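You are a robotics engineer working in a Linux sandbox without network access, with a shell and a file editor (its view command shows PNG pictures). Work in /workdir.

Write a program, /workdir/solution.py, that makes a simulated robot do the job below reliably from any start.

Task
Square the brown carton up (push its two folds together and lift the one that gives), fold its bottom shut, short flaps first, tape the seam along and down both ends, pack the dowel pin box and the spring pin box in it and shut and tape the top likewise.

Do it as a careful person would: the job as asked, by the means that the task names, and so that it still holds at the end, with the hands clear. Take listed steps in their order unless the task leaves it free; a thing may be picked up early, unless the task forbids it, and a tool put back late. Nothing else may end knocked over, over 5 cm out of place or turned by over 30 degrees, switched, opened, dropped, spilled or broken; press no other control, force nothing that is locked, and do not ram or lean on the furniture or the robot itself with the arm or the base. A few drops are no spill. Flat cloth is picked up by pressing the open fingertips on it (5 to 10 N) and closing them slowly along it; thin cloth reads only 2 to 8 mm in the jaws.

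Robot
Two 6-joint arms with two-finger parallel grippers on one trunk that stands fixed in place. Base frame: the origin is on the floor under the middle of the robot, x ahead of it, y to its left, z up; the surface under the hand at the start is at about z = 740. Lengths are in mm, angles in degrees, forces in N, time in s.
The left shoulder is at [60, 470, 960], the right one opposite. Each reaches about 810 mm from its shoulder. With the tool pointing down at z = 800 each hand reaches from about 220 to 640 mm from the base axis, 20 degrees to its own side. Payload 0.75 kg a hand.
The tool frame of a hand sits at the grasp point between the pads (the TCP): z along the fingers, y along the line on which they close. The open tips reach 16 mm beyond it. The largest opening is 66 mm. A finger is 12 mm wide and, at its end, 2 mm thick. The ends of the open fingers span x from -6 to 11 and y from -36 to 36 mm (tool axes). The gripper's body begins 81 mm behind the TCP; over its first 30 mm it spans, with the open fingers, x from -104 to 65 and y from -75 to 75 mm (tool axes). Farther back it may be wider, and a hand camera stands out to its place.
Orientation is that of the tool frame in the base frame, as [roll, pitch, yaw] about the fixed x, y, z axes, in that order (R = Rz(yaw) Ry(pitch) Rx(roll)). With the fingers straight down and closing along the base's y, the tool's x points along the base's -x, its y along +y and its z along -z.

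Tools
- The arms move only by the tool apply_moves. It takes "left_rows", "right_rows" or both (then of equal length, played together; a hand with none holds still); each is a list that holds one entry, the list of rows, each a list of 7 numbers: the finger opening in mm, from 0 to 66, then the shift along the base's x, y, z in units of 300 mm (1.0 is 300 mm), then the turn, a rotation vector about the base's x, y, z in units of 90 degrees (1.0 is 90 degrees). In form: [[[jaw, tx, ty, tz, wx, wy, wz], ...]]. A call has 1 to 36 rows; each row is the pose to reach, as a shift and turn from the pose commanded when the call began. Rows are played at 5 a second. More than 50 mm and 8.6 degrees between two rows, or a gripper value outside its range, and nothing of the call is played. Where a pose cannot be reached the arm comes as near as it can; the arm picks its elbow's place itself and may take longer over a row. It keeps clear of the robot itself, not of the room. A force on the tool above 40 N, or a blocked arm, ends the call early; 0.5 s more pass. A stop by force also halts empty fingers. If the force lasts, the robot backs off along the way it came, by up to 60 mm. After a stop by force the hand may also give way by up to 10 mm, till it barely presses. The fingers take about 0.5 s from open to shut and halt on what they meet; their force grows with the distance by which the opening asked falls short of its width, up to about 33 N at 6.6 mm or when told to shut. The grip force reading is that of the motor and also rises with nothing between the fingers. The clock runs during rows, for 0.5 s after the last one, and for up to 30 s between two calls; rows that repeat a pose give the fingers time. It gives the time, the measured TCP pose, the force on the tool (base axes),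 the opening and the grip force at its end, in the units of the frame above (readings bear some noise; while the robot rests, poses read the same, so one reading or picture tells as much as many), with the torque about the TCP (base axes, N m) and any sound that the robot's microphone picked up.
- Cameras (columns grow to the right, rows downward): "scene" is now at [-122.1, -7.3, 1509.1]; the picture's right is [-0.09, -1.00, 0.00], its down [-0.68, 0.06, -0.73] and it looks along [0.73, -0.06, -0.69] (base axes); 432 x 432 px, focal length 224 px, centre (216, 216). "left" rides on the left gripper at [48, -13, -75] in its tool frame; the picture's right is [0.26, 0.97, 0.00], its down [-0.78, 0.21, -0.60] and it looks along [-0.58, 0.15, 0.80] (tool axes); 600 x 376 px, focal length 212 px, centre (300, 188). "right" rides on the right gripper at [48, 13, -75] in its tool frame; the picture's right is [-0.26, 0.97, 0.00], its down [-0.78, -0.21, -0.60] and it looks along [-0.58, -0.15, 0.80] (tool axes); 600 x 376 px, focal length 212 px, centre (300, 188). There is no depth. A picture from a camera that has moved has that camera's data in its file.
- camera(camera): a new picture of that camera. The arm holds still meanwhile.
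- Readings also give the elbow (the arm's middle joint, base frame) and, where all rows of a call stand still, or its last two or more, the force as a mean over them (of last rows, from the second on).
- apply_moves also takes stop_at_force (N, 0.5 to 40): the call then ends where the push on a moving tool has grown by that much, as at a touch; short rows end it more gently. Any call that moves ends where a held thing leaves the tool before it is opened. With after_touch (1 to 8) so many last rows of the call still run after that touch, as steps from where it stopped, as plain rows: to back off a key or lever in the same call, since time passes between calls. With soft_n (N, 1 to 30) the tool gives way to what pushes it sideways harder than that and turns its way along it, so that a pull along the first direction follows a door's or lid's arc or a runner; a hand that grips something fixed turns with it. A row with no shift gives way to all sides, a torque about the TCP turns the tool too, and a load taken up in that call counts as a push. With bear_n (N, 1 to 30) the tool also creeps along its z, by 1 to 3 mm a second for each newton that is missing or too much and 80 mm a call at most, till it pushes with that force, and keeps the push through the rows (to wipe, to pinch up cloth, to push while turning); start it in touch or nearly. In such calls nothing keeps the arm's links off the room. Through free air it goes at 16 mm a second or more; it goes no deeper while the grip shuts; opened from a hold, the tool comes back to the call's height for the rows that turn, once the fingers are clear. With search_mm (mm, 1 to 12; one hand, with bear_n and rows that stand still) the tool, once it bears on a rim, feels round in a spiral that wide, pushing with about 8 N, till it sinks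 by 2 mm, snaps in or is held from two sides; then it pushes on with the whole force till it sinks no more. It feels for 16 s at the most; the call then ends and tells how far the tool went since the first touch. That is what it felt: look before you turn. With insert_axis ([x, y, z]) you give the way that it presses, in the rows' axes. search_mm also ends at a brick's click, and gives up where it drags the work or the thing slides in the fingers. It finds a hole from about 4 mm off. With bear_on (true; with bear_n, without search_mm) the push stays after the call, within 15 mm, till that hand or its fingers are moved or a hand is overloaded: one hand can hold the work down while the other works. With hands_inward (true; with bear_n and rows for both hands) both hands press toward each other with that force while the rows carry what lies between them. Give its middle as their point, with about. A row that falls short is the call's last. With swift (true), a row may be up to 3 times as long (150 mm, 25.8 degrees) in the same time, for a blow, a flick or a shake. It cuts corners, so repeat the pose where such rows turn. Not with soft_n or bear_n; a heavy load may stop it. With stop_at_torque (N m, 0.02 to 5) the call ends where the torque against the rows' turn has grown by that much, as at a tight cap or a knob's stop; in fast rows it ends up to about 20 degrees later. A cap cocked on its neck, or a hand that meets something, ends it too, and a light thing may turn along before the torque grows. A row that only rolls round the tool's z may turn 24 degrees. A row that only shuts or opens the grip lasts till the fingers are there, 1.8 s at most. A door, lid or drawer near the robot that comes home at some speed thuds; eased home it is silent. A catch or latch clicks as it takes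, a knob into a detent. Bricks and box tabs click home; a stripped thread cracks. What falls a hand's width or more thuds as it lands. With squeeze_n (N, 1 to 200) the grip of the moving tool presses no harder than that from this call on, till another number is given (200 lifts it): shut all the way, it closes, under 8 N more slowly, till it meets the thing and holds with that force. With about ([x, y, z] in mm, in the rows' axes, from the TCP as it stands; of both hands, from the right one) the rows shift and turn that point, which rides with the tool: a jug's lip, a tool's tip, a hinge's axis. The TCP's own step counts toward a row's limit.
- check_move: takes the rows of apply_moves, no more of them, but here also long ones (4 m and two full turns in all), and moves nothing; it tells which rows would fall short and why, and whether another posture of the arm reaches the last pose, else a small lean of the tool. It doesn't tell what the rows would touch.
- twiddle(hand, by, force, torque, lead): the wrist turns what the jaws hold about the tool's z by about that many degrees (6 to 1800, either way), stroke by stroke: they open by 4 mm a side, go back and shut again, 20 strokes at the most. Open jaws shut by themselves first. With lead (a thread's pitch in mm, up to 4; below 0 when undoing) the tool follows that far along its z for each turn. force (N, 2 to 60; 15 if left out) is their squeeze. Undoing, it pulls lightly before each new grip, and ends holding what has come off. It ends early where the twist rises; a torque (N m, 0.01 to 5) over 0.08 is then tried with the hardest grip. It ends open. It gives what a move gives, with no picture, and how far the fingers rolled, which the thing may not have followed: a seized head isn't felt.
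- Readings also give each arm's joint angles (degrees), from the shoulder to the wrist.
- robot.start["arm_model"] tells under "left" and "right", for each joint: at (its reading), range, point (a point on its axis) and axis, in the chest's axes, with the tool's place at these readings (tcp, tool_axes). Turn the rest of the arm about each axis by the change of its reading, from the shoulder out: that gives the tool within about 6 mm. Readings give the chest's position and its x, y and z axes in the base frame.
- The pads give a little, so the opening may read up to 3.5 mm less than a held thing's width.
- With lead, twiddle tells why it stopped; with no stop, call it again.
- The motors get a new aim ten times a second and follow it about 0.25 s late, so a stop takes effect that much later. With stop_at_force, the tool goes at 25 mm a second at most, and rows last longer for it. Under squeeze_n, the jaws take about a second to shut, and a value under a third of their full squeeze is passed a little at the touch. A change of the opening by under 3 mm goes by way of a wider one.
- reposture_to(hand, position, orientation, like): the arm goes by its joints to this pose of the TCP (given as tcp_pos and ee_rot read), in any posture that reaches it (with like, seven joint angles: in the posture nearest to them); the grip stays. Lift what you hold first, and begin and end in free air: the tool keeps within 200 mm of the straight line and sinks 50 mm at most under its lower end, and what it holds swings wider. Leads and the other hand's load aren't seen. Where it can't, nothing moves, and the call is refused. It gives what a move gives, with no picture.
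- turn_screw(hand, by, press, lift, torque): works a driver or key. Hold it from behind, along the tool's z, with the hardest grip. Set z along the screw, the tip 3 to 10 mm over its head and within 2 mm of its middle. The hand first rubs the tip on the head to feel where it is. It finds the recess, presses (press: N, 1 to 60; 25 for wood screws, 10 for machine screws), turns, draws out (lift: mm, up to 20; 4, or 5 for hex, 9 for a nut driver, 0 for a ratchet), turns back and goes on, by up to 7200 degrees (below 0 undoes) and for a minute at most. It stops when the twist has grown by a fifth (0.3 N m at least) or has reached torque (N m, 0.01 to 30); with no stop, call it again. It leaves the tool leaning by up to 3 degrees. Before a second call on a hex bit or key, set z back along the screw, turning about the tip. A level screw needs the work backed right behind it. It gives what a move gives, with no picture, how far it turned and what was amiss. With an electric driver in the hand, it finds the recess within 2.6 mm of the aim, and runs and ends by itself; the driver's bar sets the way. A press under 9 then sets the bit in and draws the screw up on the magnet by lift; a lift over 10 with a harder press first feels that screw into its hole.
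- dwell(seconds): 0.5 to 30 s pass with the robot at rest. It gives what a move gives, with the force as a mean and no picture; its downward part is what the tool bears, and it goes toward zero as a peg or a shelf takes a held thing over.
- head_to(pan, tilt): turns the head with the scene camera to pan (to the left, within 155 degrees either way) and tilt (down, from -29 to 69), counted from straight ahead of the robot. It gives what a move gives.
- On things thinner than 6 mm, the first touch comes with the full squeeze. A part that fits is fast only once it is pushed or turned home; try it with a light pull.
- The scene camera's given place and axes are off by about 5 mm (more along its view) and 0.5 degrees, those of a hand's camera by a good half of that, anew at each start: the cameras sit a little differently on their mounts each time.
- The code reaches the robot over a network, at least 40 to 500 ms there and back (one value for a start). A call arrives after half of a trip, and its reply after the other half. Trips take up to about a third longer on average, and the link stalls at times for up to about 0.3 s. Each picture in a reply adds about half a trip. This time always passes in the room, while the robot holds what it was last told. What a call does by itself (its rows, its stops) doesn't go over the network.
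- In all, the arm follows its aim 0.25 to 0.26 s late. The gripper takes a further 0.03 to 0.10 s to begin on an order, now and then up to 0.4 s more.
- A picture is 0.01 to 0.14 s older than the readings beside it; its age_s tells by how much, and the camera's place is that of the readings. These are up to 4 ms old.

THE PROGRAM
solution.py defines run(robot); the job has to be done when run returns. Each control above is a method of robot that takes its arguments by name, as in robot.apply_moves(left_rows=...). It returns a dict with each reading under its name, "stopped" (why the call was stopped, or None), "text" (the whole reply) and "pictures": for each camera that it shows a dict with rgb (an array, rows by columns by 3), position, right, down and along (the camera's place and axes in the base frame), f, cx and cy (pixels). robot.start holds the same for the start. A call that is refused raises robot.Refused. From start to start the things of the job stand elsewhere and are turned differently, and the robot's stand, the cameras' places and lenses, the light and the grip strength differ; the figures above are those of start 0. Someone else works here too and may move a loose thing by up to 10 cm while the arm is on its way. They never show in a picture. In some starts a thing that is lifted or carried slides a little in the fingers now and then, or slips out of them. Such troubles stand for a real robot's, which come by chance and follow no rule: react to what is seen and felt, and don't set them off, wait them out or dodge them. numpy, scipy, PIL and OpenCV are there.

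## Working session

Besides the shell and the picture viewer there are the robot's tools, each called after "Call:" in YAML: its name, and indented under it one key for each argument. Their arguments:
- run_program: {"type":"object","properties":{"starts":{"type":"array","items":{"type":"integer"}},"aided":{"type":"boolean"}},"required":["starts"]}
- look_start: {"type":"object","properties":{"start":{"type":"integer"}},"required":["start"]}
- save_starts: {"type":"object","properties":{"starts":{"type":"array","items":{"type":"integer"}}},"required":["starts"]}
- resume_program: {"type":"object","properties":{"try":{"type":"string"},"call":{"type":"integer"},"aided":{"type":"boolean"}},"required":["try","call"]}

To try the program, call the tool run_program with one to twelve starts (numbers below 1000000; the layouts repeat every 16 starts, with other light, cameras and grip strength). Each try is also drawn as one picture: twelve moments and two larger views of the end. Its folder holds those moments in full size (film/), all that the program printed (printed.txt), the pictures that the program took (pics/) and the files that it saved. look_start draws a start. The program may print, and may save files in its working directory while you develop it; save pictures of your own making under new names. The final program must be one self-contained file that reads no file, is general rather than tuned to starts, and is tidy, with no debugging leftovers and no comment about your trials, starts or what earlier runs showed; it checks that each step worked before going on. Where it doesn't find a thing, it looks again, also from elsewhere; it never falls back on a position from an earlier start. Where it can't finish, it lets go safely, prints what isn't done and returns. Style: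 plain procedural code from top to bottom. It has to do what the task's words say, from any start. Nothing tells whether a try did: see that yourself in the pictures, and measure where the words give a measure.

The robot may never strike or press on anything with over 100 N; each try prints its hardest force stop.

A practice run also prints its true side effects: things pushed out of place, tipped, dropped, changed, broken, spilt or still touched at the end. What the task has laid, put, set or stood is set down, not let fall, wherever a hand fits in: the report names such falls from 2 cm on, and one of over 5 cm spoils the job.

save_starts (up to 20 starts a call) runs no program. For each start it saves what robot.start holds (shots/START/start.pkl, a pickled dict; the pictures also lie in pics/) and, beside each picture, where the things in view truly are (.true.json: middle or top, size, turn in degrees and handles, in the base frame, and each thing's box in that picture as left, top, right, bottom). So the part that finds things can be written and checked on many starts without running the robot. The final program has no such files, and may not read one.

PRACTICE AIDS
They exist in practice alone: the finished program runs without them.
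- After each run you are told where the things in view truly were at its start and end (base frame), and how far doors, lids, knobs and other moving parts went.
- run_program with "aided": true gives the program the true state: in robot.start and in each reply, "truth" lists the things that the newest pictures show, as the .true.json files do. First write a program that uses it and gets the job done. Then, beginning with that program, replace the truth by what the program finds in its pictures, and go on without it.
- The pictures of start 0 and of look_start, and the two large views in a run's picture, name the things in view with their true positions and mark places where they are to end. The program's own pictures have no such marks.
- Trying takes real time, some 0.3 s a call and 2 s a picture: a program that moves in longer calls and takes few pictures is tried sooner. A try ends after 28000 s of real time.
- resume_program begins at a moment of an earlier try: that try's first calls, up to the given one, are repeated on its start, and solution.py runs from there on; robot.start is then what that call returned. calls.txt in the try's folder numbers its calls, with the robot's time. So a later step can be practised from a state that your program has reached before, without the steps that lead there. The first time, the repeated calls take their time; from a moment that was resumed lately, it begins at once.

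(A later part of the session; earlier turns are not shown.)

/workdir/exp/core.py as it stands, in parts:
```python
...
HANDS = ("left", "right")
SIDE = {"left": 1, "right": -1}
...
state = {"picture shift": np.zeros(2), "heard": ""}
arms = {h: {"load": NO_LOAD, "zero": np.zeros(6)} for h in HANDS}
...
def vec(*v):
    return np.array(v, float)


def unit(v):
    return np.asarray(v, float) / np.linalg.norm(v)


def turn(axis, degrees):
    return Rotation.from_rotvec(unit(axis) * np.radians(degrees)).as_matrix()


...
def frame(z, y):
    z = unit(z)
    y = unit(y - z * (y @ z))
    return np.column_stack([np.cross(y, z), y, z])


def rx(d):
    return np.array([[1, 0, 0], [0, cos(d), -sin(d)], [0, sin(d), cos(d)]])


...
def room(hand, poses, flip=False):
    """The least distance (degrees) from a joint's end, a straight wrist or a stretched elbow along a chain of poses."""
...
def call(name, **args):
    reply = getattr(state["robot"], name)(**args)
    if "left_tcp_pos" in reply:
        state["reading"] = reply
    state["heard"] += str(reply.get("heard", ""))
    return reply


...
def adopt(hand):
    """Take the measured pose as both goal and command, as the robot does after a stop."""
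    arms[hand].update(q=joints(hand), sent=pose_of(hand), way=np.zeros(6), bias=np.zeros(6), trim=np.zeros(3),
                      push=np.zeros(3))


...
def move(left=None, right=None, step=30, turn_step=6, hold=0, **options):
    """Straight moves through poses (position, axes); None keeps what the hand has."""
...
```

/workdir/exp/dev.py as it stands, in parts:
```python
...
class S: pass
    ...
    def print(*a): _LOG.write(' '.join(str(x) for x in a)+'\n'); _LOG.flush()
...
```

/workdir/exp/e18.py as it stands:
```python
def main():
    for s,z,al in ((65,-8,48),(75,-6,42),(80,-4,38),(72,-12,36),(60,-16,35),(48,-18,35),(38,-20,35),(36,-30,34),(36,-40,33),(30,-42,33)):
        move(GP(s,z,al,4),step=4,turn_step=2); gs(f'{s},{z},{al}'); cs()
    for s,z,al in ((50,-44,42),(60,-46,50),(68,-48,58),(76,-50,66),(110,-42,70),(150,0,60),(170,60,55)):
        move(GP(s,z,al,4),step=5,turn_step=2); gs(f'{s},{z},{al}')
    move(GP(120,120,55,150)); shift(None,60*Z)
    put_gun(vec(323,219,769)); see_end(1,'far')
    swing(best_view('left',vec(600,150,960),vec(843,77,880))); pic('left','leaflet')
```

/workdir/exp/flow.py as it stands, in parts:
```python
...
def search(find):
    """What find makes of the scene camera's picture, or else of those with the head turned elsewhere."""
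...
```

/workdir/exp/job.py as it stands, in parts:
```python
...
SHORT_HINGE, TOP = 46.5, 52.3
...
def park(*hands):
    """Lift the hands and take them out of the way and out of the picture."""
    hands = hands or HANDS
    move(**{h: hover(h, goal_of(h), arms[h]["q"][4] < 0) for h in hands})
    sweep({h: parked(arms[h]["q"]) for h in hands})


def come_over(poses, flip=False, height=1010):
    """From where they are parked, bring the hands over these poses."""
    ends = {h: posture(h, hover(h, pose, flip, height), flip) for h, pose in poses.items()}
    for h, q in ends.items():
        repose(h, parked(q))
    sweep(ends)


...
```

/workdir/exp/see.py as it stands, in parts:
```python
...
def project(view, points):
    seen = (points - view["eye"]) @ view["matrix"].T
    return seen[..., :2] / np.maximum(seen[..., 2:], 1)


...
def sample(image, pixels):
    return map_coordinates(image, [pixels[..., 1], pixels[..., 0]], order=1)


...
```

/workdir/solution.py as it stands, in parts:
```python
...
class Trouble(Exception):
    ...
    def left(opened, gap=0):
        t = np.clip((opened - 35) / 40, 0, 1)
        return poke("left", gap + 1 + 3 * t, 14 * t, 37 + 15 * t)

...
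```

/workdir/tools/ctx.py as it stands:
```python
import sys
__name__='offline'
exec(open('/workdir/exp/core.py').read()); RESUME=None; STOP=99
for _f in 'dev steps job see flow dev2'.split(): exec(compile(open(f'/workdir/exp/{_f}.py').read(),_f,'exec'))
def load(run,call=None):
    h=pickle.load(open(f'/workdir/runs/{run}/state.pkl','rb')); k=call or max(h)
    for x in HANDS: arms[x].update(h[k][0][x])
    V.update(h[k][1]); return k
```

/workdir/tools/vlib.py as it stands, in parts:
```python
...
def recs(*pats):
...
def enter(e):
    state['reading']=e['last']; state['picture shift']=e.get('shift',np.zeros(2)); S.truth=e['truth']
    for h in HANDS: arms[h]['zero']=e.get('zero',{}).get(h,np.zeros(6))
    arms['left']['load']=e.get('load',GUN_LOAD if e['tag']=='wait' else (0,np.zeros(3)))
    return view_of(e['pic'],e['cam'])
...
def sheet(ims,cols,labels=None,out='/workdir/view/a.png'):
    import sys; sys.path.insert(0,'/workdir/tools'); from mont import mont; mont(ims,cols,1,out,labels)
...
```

```bash
cd /workdir; cat runs/102_start284/pics/810_left.json; cat > tools/ends.py <<'EOF'
"""ends.py RUNPREFIX [first count]: per run, the scene view and the far-end view after each taping"""
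import sys,glob,json,re,numpy as np
from PIL import Image,ImageDraw
runs=sorted(glob.glob(f'/workdir/runs/{sys.argv[1]}*'))
if len(sys.argv)>2: runs=runs[int(sys.argv[2]):][:int(sys.argv[3])]
def cam(f):
    j=json.load(open(f)); return j
def pr(j,p):
    d=np.array(p)-j['position']; z=d@j['along']; return j['cx']+j['f']*(d@j['right'])/z,j['cy']+j['f']*(d@j['down'])/z
rows=[]
for r in runs:
    fs=sorted(glob.glob(r+'/pics/*.json'),key=lambda f:int(re.search(r'/(\d+)_',f[len(r):]).group(1)))
    fs=[f for f in fs if 'true' not in f]
    tiles=[]; scene=None
    for f in fs:
        j=cam(f)
        if 'scene' in f: scene=(f,j); continue
        if 'left' in f and j['along'][0]<-0.3 and 800<j['position'][2]<960 and j['position'][0]>380:
            u,v=pr(scene[1],(321,10,815)); im=Image.open(scene[0][:-4]+'png').crop((int(u-42),int(v-42),int(u+42),int(v+42))).resize((200,200),Image.BICUBIC)
            h=Image.open(f[:-4]+'png').crop((110,0,490,280)).resize((271,200),Image.BICUBIC)
            t=Image.new('RGB',(471,200)); t.paste(im,(0,0)); t.paste(h,(200,0)); ImageDraw.Draw(t).text((2,2),r[-4:]+' '+f.split('/')[-1][:-5],fill='white'); tiles.append(t)
    rows.append(tiles)
W=max(map(len,rows))
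S=Image.new('RGB',(475*W,202*len(rows)))
for i,row in enumerate(rows):
    for k,t in enumerate(row): S.paste(t,(475*k,202*i))
S.save('/workdir/view/a.png'); print(S.size)
EOF
python tools/ends.py 102
```

```text
{"position": [454.8, 182.0, 891.8], "right": [-0.0946, -0.5782, 0.8105], "down": [-0.544, 0.7119, 0.4443], "along": [-0.8337, -0.3988, -0.3819], "f": 212.1, "cx": 300.0, "cy": 188.0, "age_s": 0.025}(950, 1616)
```

View /workdir/view/a.png

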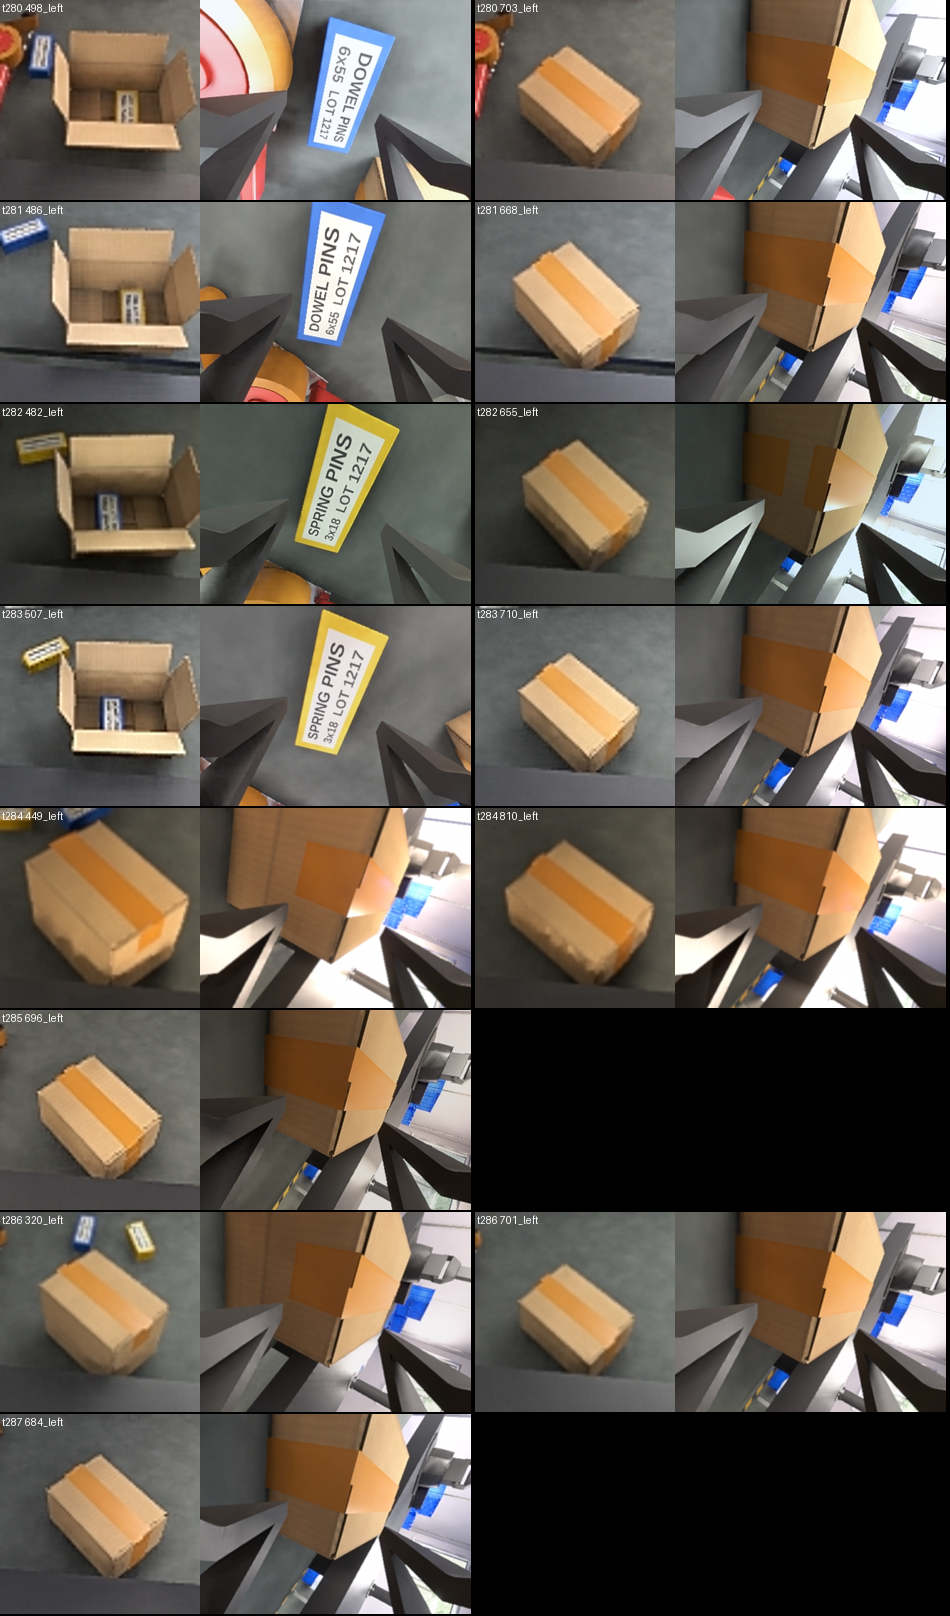

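```bash
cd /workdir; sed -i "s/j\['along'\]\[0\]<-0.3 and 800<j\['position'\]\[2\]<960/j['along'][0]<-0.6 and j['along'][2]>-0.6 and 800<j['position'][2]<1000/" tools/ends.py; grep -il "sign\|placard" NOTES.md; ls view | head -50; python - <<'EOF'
from PIL import Image
im=Image.open('/workdir/runs/102_start284/pics/813_scene.png').crop((150,100,260,200)).resize((880,800),Image.LANCZOS); im.save('/workdir/view/b.png')
EOF
```

```text
a.png
b.png
m.png
scenes.png
truth.txt
```

View /workdir/view/b.png

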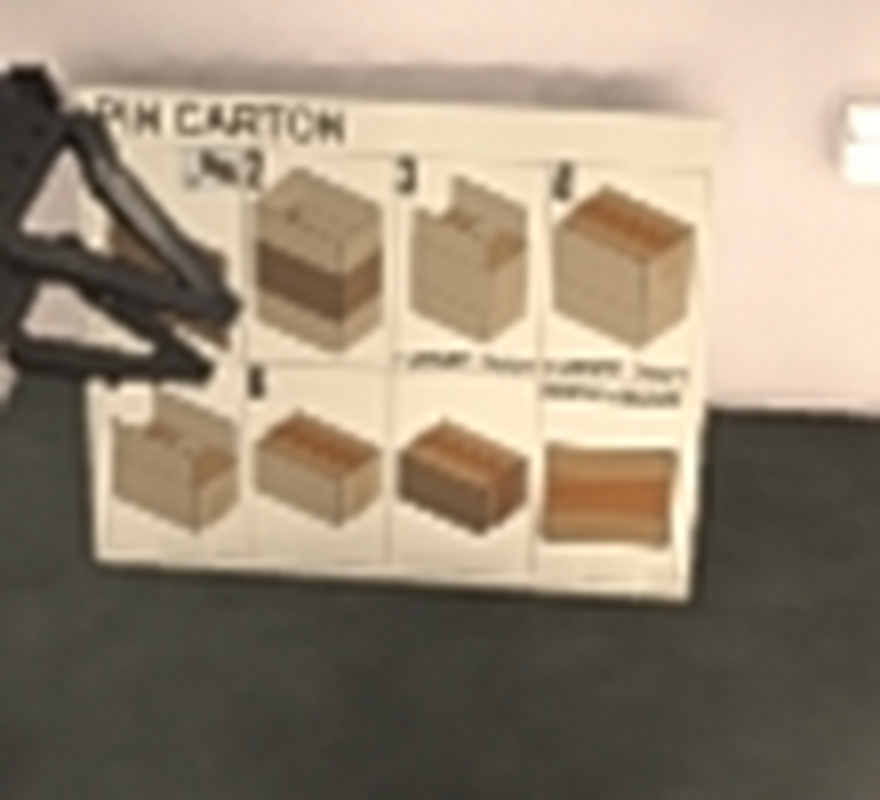

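```bash
cd /workdir; cat exp/core.py exp/job.py exp/see.py | grep -v '#d$' > solution.py; cat >> solution.py <<'EOF'
def cam_axes(h):
    s=SIDE[h]; C=np.array([[0.26*s,0.97,0],[-0.78,0.21*s,-0.60],[-0.58,0.15*s,0.80]]).T
    U,_,W=np.linalg.svd(C); return vec(48,-13*s,-75),U@W
def viewpose(h,eye,target,down,up=25):
    c,C=cam_axes(h); W=frame(target-eye,down)@rx(-up); R=W@C.T
    return eye-R@c,R
def best_view(h,eye,tg,up=22):
    d=unit(tg-eye); e=unit(np.cross(d,[0.3,0.2,1]))
    return max((viewpose(h,eye,tg,turn(d,k)@e,up) for k in range(0,360,15)),key=lambda P:min(room(h,[P]),25)+0.3*min(P[0][2]-820,40))
def run(robot):
    state.update(robot=robot, reading=robot.start)
    for hand in HANDS:
        adopt(hand); arms[hand]["jaw"] = 66
    park()
    for eye,tg in ((vec(580,0,950),vec(800,0,860)),(vec(600,-70,930),vec(800,-70,850))):
        P=best_view('right',eye,tg)
        try:
            come_over({'right':P}); move(right=P); call('camera',camera='right'); park('right')
        except Trouble as e: print(e)
    call('camera',camera='scene')
EOF
python - <<'EOF'
import json,numpy as np
j=json.load(open('/workdir/runs/102_start284/pics/813_scene.json'))
for u,v in((162,170),(236,175)):
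    d=np.array(j['along'])+np.array(j['right'])*(u-j['cx'])/j['f']+np.array(j['down'])*(v-j['cy'])/j['f']
    print(np.array(j['position'])+d*(740-j['position'][2])/d[2])
EOF
```

```text
[764.4903566  395.09115582 740.        ]
[758.15062791 -28.11703157 740.        ]
```

```bash
cd /workdir; python - <<'EOF'
s=open('solution.py').read()
s=s.replace("((vec(580,0,950),vec(800,0,860)),(vec(600,-70,930),vec(800,-70,850)))","((vec(560,183,930),vec(790,183,870)),(vec(630,90,900),vec(790,70,850)))").replace("best_view('right'","best_view('left'").replace("come_over({'right':P}); move(right=P); call('camera',camera='right'); park('right')","come_over({'left':P}); move(left=P); call('camera',camera='left'); park('left')")
open('solution.py','w').write(s)
EOF
```

```text
(no output)
```

Call:
run_program:
  starts: [284]
  aided: true

```text
start 284: the program ran to its end; ended at 27 s after 15 calls; force stops 0; side effects: none; picture: runs/103_start284/film.png
truly, at the start (base frame, mm): dowel pin box middle [608.0, 69.0, 757.0], turned 130.0 degrees; brown carton inside top [316.0, 210.0, 813.0], turned -72.0 degrees; spring pin box middle [575.0, 235.0, 757.0], turned 94.0 degrees; brown carton left wall middle [349.0, 253.0, 748.0], turned to 2.0 degrees (shut 90.0, open 0.0); bronze bush middle [502.0, -732.0, 757.0], turned 90.0 degrees; feed unit base middle [562.0, -590.0, 803.0], turned -90.0 degrees; bronze bush middle [502.0, -448.0, 757.0], turned 90.0 degrees; brown carton left bottom flap middle [271.0, 227.0, 748.0], turned to 0.0 degrees (shut 90.0, open 0.0); brown carton left top flap middle [428.0, 278.0, 748.0], turned to 0.0 degrees (shut 90.0, open 0.0); red tape gun middle [415.0, 439.0, 769.0], turned 2.0 degrees; brown carton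 front bottom flap middle [277.0, 197.0, 742.0], turned to 0.0 degrees (shut 90.0, open 0.0); short sleeve middle [562.0, -732.0, 763.0], turned 90.0 degrees; short sleeve middle [562.0, -448.0, 763.0], turned 90.0 degrees; brown carton front top flap middle [441.0, 251.0, 742.0], turned to 0.0 degrees (shut 90.0, open 0.0); feed roller middle [502.0, -788.0, 759.0], turned 90.0 degrees; feed roller middle [502.0, -392.0, 759.0], turned 90.0 degrees
truly, at the end (base frame, mm): dowel pin box middle [608.0, 69.0, 757.0], turned 130.0 degrees; brown carton inside top [316.0, 210.0, 813.0], turned -72.0 degrees; spring pin box middle [575.0, 235.0, 757.0], turned 94.0 degrees; bronze bush middle [502.0, -336.0, 757.0], turned 90.0 degrees; feed roller middle [502.0, -392.0, 759.0], turned 90.0 degrees; bronze bush middle [502.0, -448.0, 757.0], turned 90.0 degrees; feed roller middle [562.0, -392.0, 759.0], turned 90.0 degrees; short sleeve middle [562.0, -448.0, 763.0], turned 90.0 degrees; thumb nut middle [622.0, -336.0, 756.0], turned 90.0 degrees; kitting board middle [592.0, -392.0, 756.0], turned -90.0 degrees; long pillar middle [682.0, -336.0, 792.0], turned 90.0 degrees; roller shaft middle [682.0, -448.0, 815.0], turned 90.0 degrees; toothed pulley middle [622.0, -448.0, 755.0], turned 90.0 degrees; feed unit base middle [562.0, -590.0, 803.0], turned -90.0 degrees
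truly, parts that move: brown carton left wall turns from 90 (shut) to 0 (open) degrees: 2 at the start, 2 to 2 on the way, 2 at the end; brown carton left bottom flap turns from 90 (shut) to 0 (open) degrees: 0 at the start, 0 to 0 on the way, 0 at the end; brown carton left top flap turns from 90 (shut) to 0 (open) degrees: 0 at the start, 0 to 0 on the way, 0 at the end; brown carton front bottom flap turns from 90 (shut) to 0 (open) degrees: 0 at the start, 0 to 0 on the way, 0 at the end; brown carton front top flap turns from 90 (shut) to 0 (open) degrees: 0 at the start, 0 to 0 on the way, 0 at the end; brown carton back top flap turns from 90 (shut) to 0 (open) degrees: 0 at the start, 0 to 0 on the way, 0 at the end; brown carton back wall turns from 90 (shut) to 0 (open) degrees: 178 at the start, 178 to 178 on the way, 178 at the end
```

```bash
cd /workdir; cp final_102.py solution.py; cat runs/103_start284/printed.txt; python - <<'EOF'
from PIL import Image
import glob
fs=sorted(glob.glob('/workdir/runs/103_start284/pics/*left.png'))
print(fs)
S=Image.new('RGB',(1200,752*len(fs[-2:])))
for i,f in enumerate(fs[-2:]): S.paste(Image.open(f).resize((1200,752),Image.LANCZOS),(0,752*i))
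S.save('/workdir/view/b.png')
EOF
```

```text
['/workdir/runs/103_start284/pics/000_left.png', '/workdir/runs/103_start284/pics/007_left.png', '/workdir/runs/103_start284/pics/015_left.png']
```

View /workdir/view/b.png

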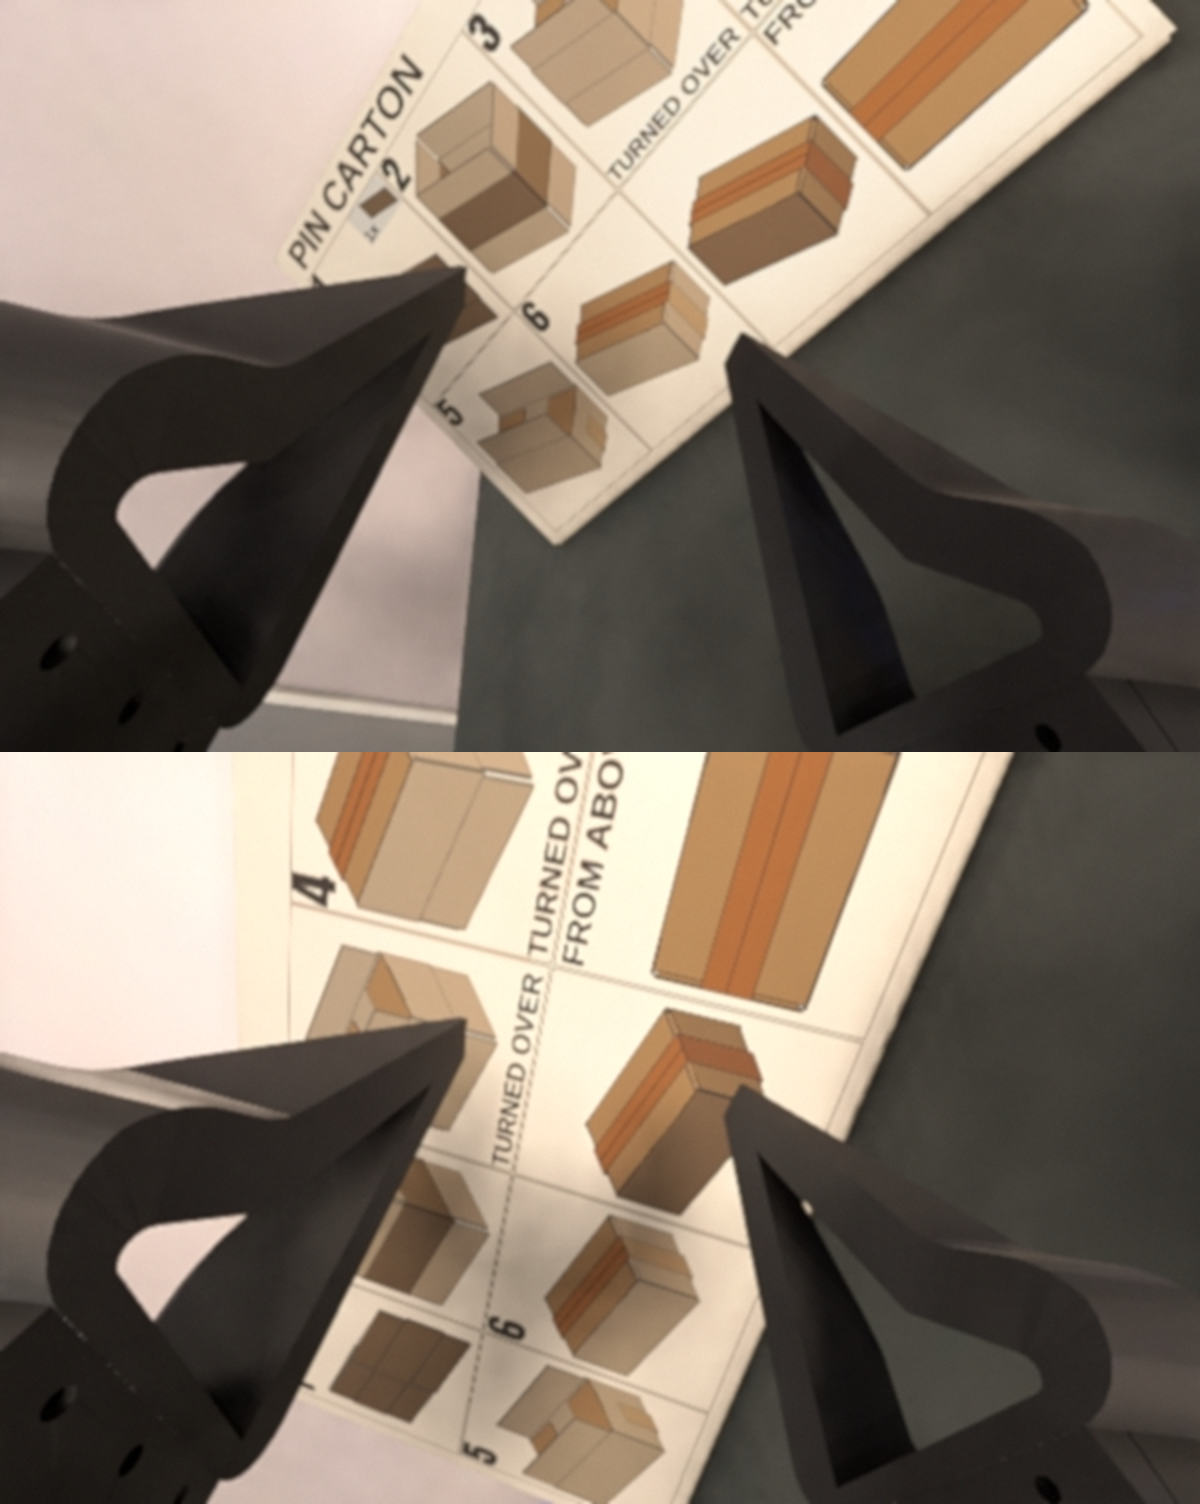

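```bash
cd /workdir; cat tools/vlib.py; cat tools/lat3.py; ls -d runs/10[01]*
```

```text
import os
os.environ['OMP_NUM_THREADS']=os.environ['OPENBLAS_NUM_THREADS']='1'
exec(open('/workdir/tools/ctx.py').read()); carton_shape=lambda *a:carton_facets(*a)
import time,collections,glob
def recs(*pats):
    global print
    out=[]; p=print; print=lambda *a:None
    for pat in pats:
      for d in sorted(glob.glob(f'/workdir/runs/{pat}*')):
        if not os.path.exists(d+'/rec.pkl'): continue
        for k,r in enumerate(pickle.load(open(d+'/rec.pkl','rb'))):
            S.truth=r['truth']; r.update(run=os.path.basename(d),k=k)
            try: r['cart']=cart()
            except Exception: r['cart']=None
            out.append(r)
    print=p; return out
def enter(e):
    state['reading']=e['last']; state['picture shift']=e.get('shift',np.zeros(2)); S.truth=e['truth']
    for h in HANDS: arms[h]['zero']=e.get('zero',{}).get(h,np.zeros(6))
    arms['left']['load']=e.get('load',GUN_LOAD if e['tag']=='wait' else (0,np.zeros(3)))
    return view_of(e['pic'],e['cam'])
def true_guess(e):
    p,R,th=e['cart']; lying=abs(R[2,2])<.5; T=e['truth']
    a=R[:,0]*np.sign(R[0,0]+R[1,0]); course=bearing(a)
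    c=np.cross(Z,heading(course)) if lying else Z; A=np.column_stack([heading(course),np.cross(c,heading(course)),c])
    d=A.T@R@vec(-cos(th),sin(th),0); d*=np.sign(d[1]); wall=th if lying else bearing(d)
    folds=np.full(4,np.nan); other=[]
    for n,t in T.items():
        if 'flap' in n:
            l=A.T@(vec(*t['pivot'])-p)
            if l[2]>0:
                short=n.split()[0] in('left','right'); folds[(0 if l[0]>0 else 2) if short else (1 if l[1]>0 else 3)]=t['now']
            else: other.append(t['now'])
    sealed=e['tag']=='lying' or (not lying and p[2]<830)
    return np.r_[p[:2],course,wall,folds],lying,sealed
def draw(view,facets,scale=5,img=None,colour=(0,255,255),box=None):
    im=view['rgb'][:,:,::-1].astype(np.uint8) if img is None else img
    pts=project(view,np.r_[facets[:,0],facets.sum(1)]); c=((pts.min(0)+pts.max(0))/2).astype(int); w,h=box or (48,40)
    x0,y0=max(c[0]-w,0),max(c[1]-h,0); im=cv2.resize(im[y0:y0+2*h,x0:x0+2*w],None,fx=scale,fy=scale,interpolation=cv2.INTER_CUBIC)
    yy,xx=np.mgrid[:im.shape[0],:im.shape[1]]; px=np.stack([(xx+.5)/scale-.5+x0,(yy+.5)/scale-.5+y0],-1).reshape(-1,2)
    L=facet_seen(view,rays_of(view,px).T.astype(np.float32),np.r_[facets,PLATE]).reshape(im.shape[:2])
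    E=np.zeros(L.shape,bool); E[1:]|=L[1:]!=L[:-1]; E[:,1:]|=L[:,1:]!=L[:,:-1]; E&=((xx+yy)//2%2==0)
    im[E]=colour; return im
def hulls(view,solids,scale=5,box=(40,30),centre=None,img=None):
    im=view['rgb'][:,:,::-1].astype(np.uint8) if img is None else np.repeat(np.clip(128+127*img,0,255).astype(np.uint8)[...,None],3,2)
    if box:
        pts=project(view,np.concatenate(solids)); c=(((pts.min(0)+pts.max(0))/2) if centre is None else centre).astype(int); x0,y0=max(c[0]-box[0],0),max(c[1]-box[1],0); im=im[y0:y0+2*box[1],x0:x0+2*box[0]]
    else: x0=y0=0
    im=cv2.resize(im,None,fx=scale,fy=scale,interpolation=cv2.INTER_CUBIC if scale>1 else cv2.INTER_AREA)
    for s in solids: cv2.polylines(im,[cv2.convexHull((((project(view,s)-[x0,y0]+.5)*scale-.5)*4).clip(-2e4,2e4).astype(np.int32))],True,(0,255,0),1,cv2.LINE_AA,2)
    return im
def sheet(ims,cols,labels=None,out='/workdir/view/a.png'):
    import sys; sys.path.insert(0,'/workdir/tools'); from mont import mont; mont(ims,cols,1,out,labels)
__name__='__main__'
exec(open('/workdir/tools/vlib.py').read())
import sys,builtins
for pat in sys.argv[1:]:
  for d in sorted(glob.glob(f'/workdir/runs/{pat}*')):
    R=pickle.load(open(d+'/reads.pkl','rb')); stg=0; row=None
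    for l in open(d+'/log.txt'):
        if l.startswith('== '): stg=l.split()[1]
        m=re.match(r'\[(\d+)\] \((-?\d+), (-?\d+), (\d+)',l)
        if m and m[2] in('124','121') and m[3]=='-12': row=''
        if row is None: continue
        if m and m[4]=='3':
            state['reading']=R[int(m[1])]; S.truth=R[int(m[1])]['truth']; ro,G=gun_true(); p,C,th=cart(); t=C[:,0]*np.sign(C[0,0]+C[1,0]); A=np.array([t,np.cross(Z,t),Z])
            row+=' '+I(A@(ro-p-TOP*Z))+f"{np.degrees(G[:,2]@t):.0f}"
        if '~' in l and 'rip' in l: row+=' R'
        if l.startswith('   tape'): builtins.print(d[14:17]+d[23:],f'{stg:2}',row,f'th{th:.0f}',l[-5:-1]); row=None
runs/100_start258
runs/100_start259
runs/100_start261
runs/100_start262
runs/100_start264
runs/100_start266
runs/100_start270
runs/100_start275
runs/101_start258
runs/101_start259
runs/101_start261
runs/101_start264
runs/101_start275
runs/101_start279
```

```bash
cd /workdir; cat > tools/legs.py <<'EOF'
"""legs.py RUNS: rectified end walls after each taping (near by scene, far by hand camera); ticks at 25 and 50 mm"""
exec(open('/workdir/tools/vlib.py').read())
import sys
E=recs(*sys.argv[1:]); ims=[];labels=[]
def wall(view,top,t,sign,scale=1.1):
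    left=np.cross(Z,t); v,u=np.mgrid[-10:105:1/scale,-45:45:1/scale]
    P=top+sign*103.5*t+u[...,None]*left-v[...,None]*Z
    px=project(view,P); im=np.dstack([sample(view['rgb'][...,k],px) for k in(2,1,0)])
    im=np.clip(im*200/np.percentile(im[...,2],80),0,255).astype(np.uint8)
    for d in(0,25,50): im[int((d+10)*scale),:10]=(255,255,0)
    return im
for i,e in enumerate(E):
    if e['tag']=='seam_taped':
        s=next(x for x in E[i::-1] if x['cam']=='scene' and x['tag']!='check_unmoved')
        p,R,th=s['cart']; t=R[:,0]*np.sign(R[0,0]+R[1,0]); t[2]=0; t=unit(t); top=p+TOP*Z
        ims.append(np.hstack([wall(enter(s),top,t,-1),wall(enter(e),top,t,1)])); labels.append(e['run'][:3]+' '+e['run'][-3:]+f" {e['stage']}")
sheet(ims,8,labels)
EOF
python tools/legs.py 099 100 101
```

```text
(no output)
```

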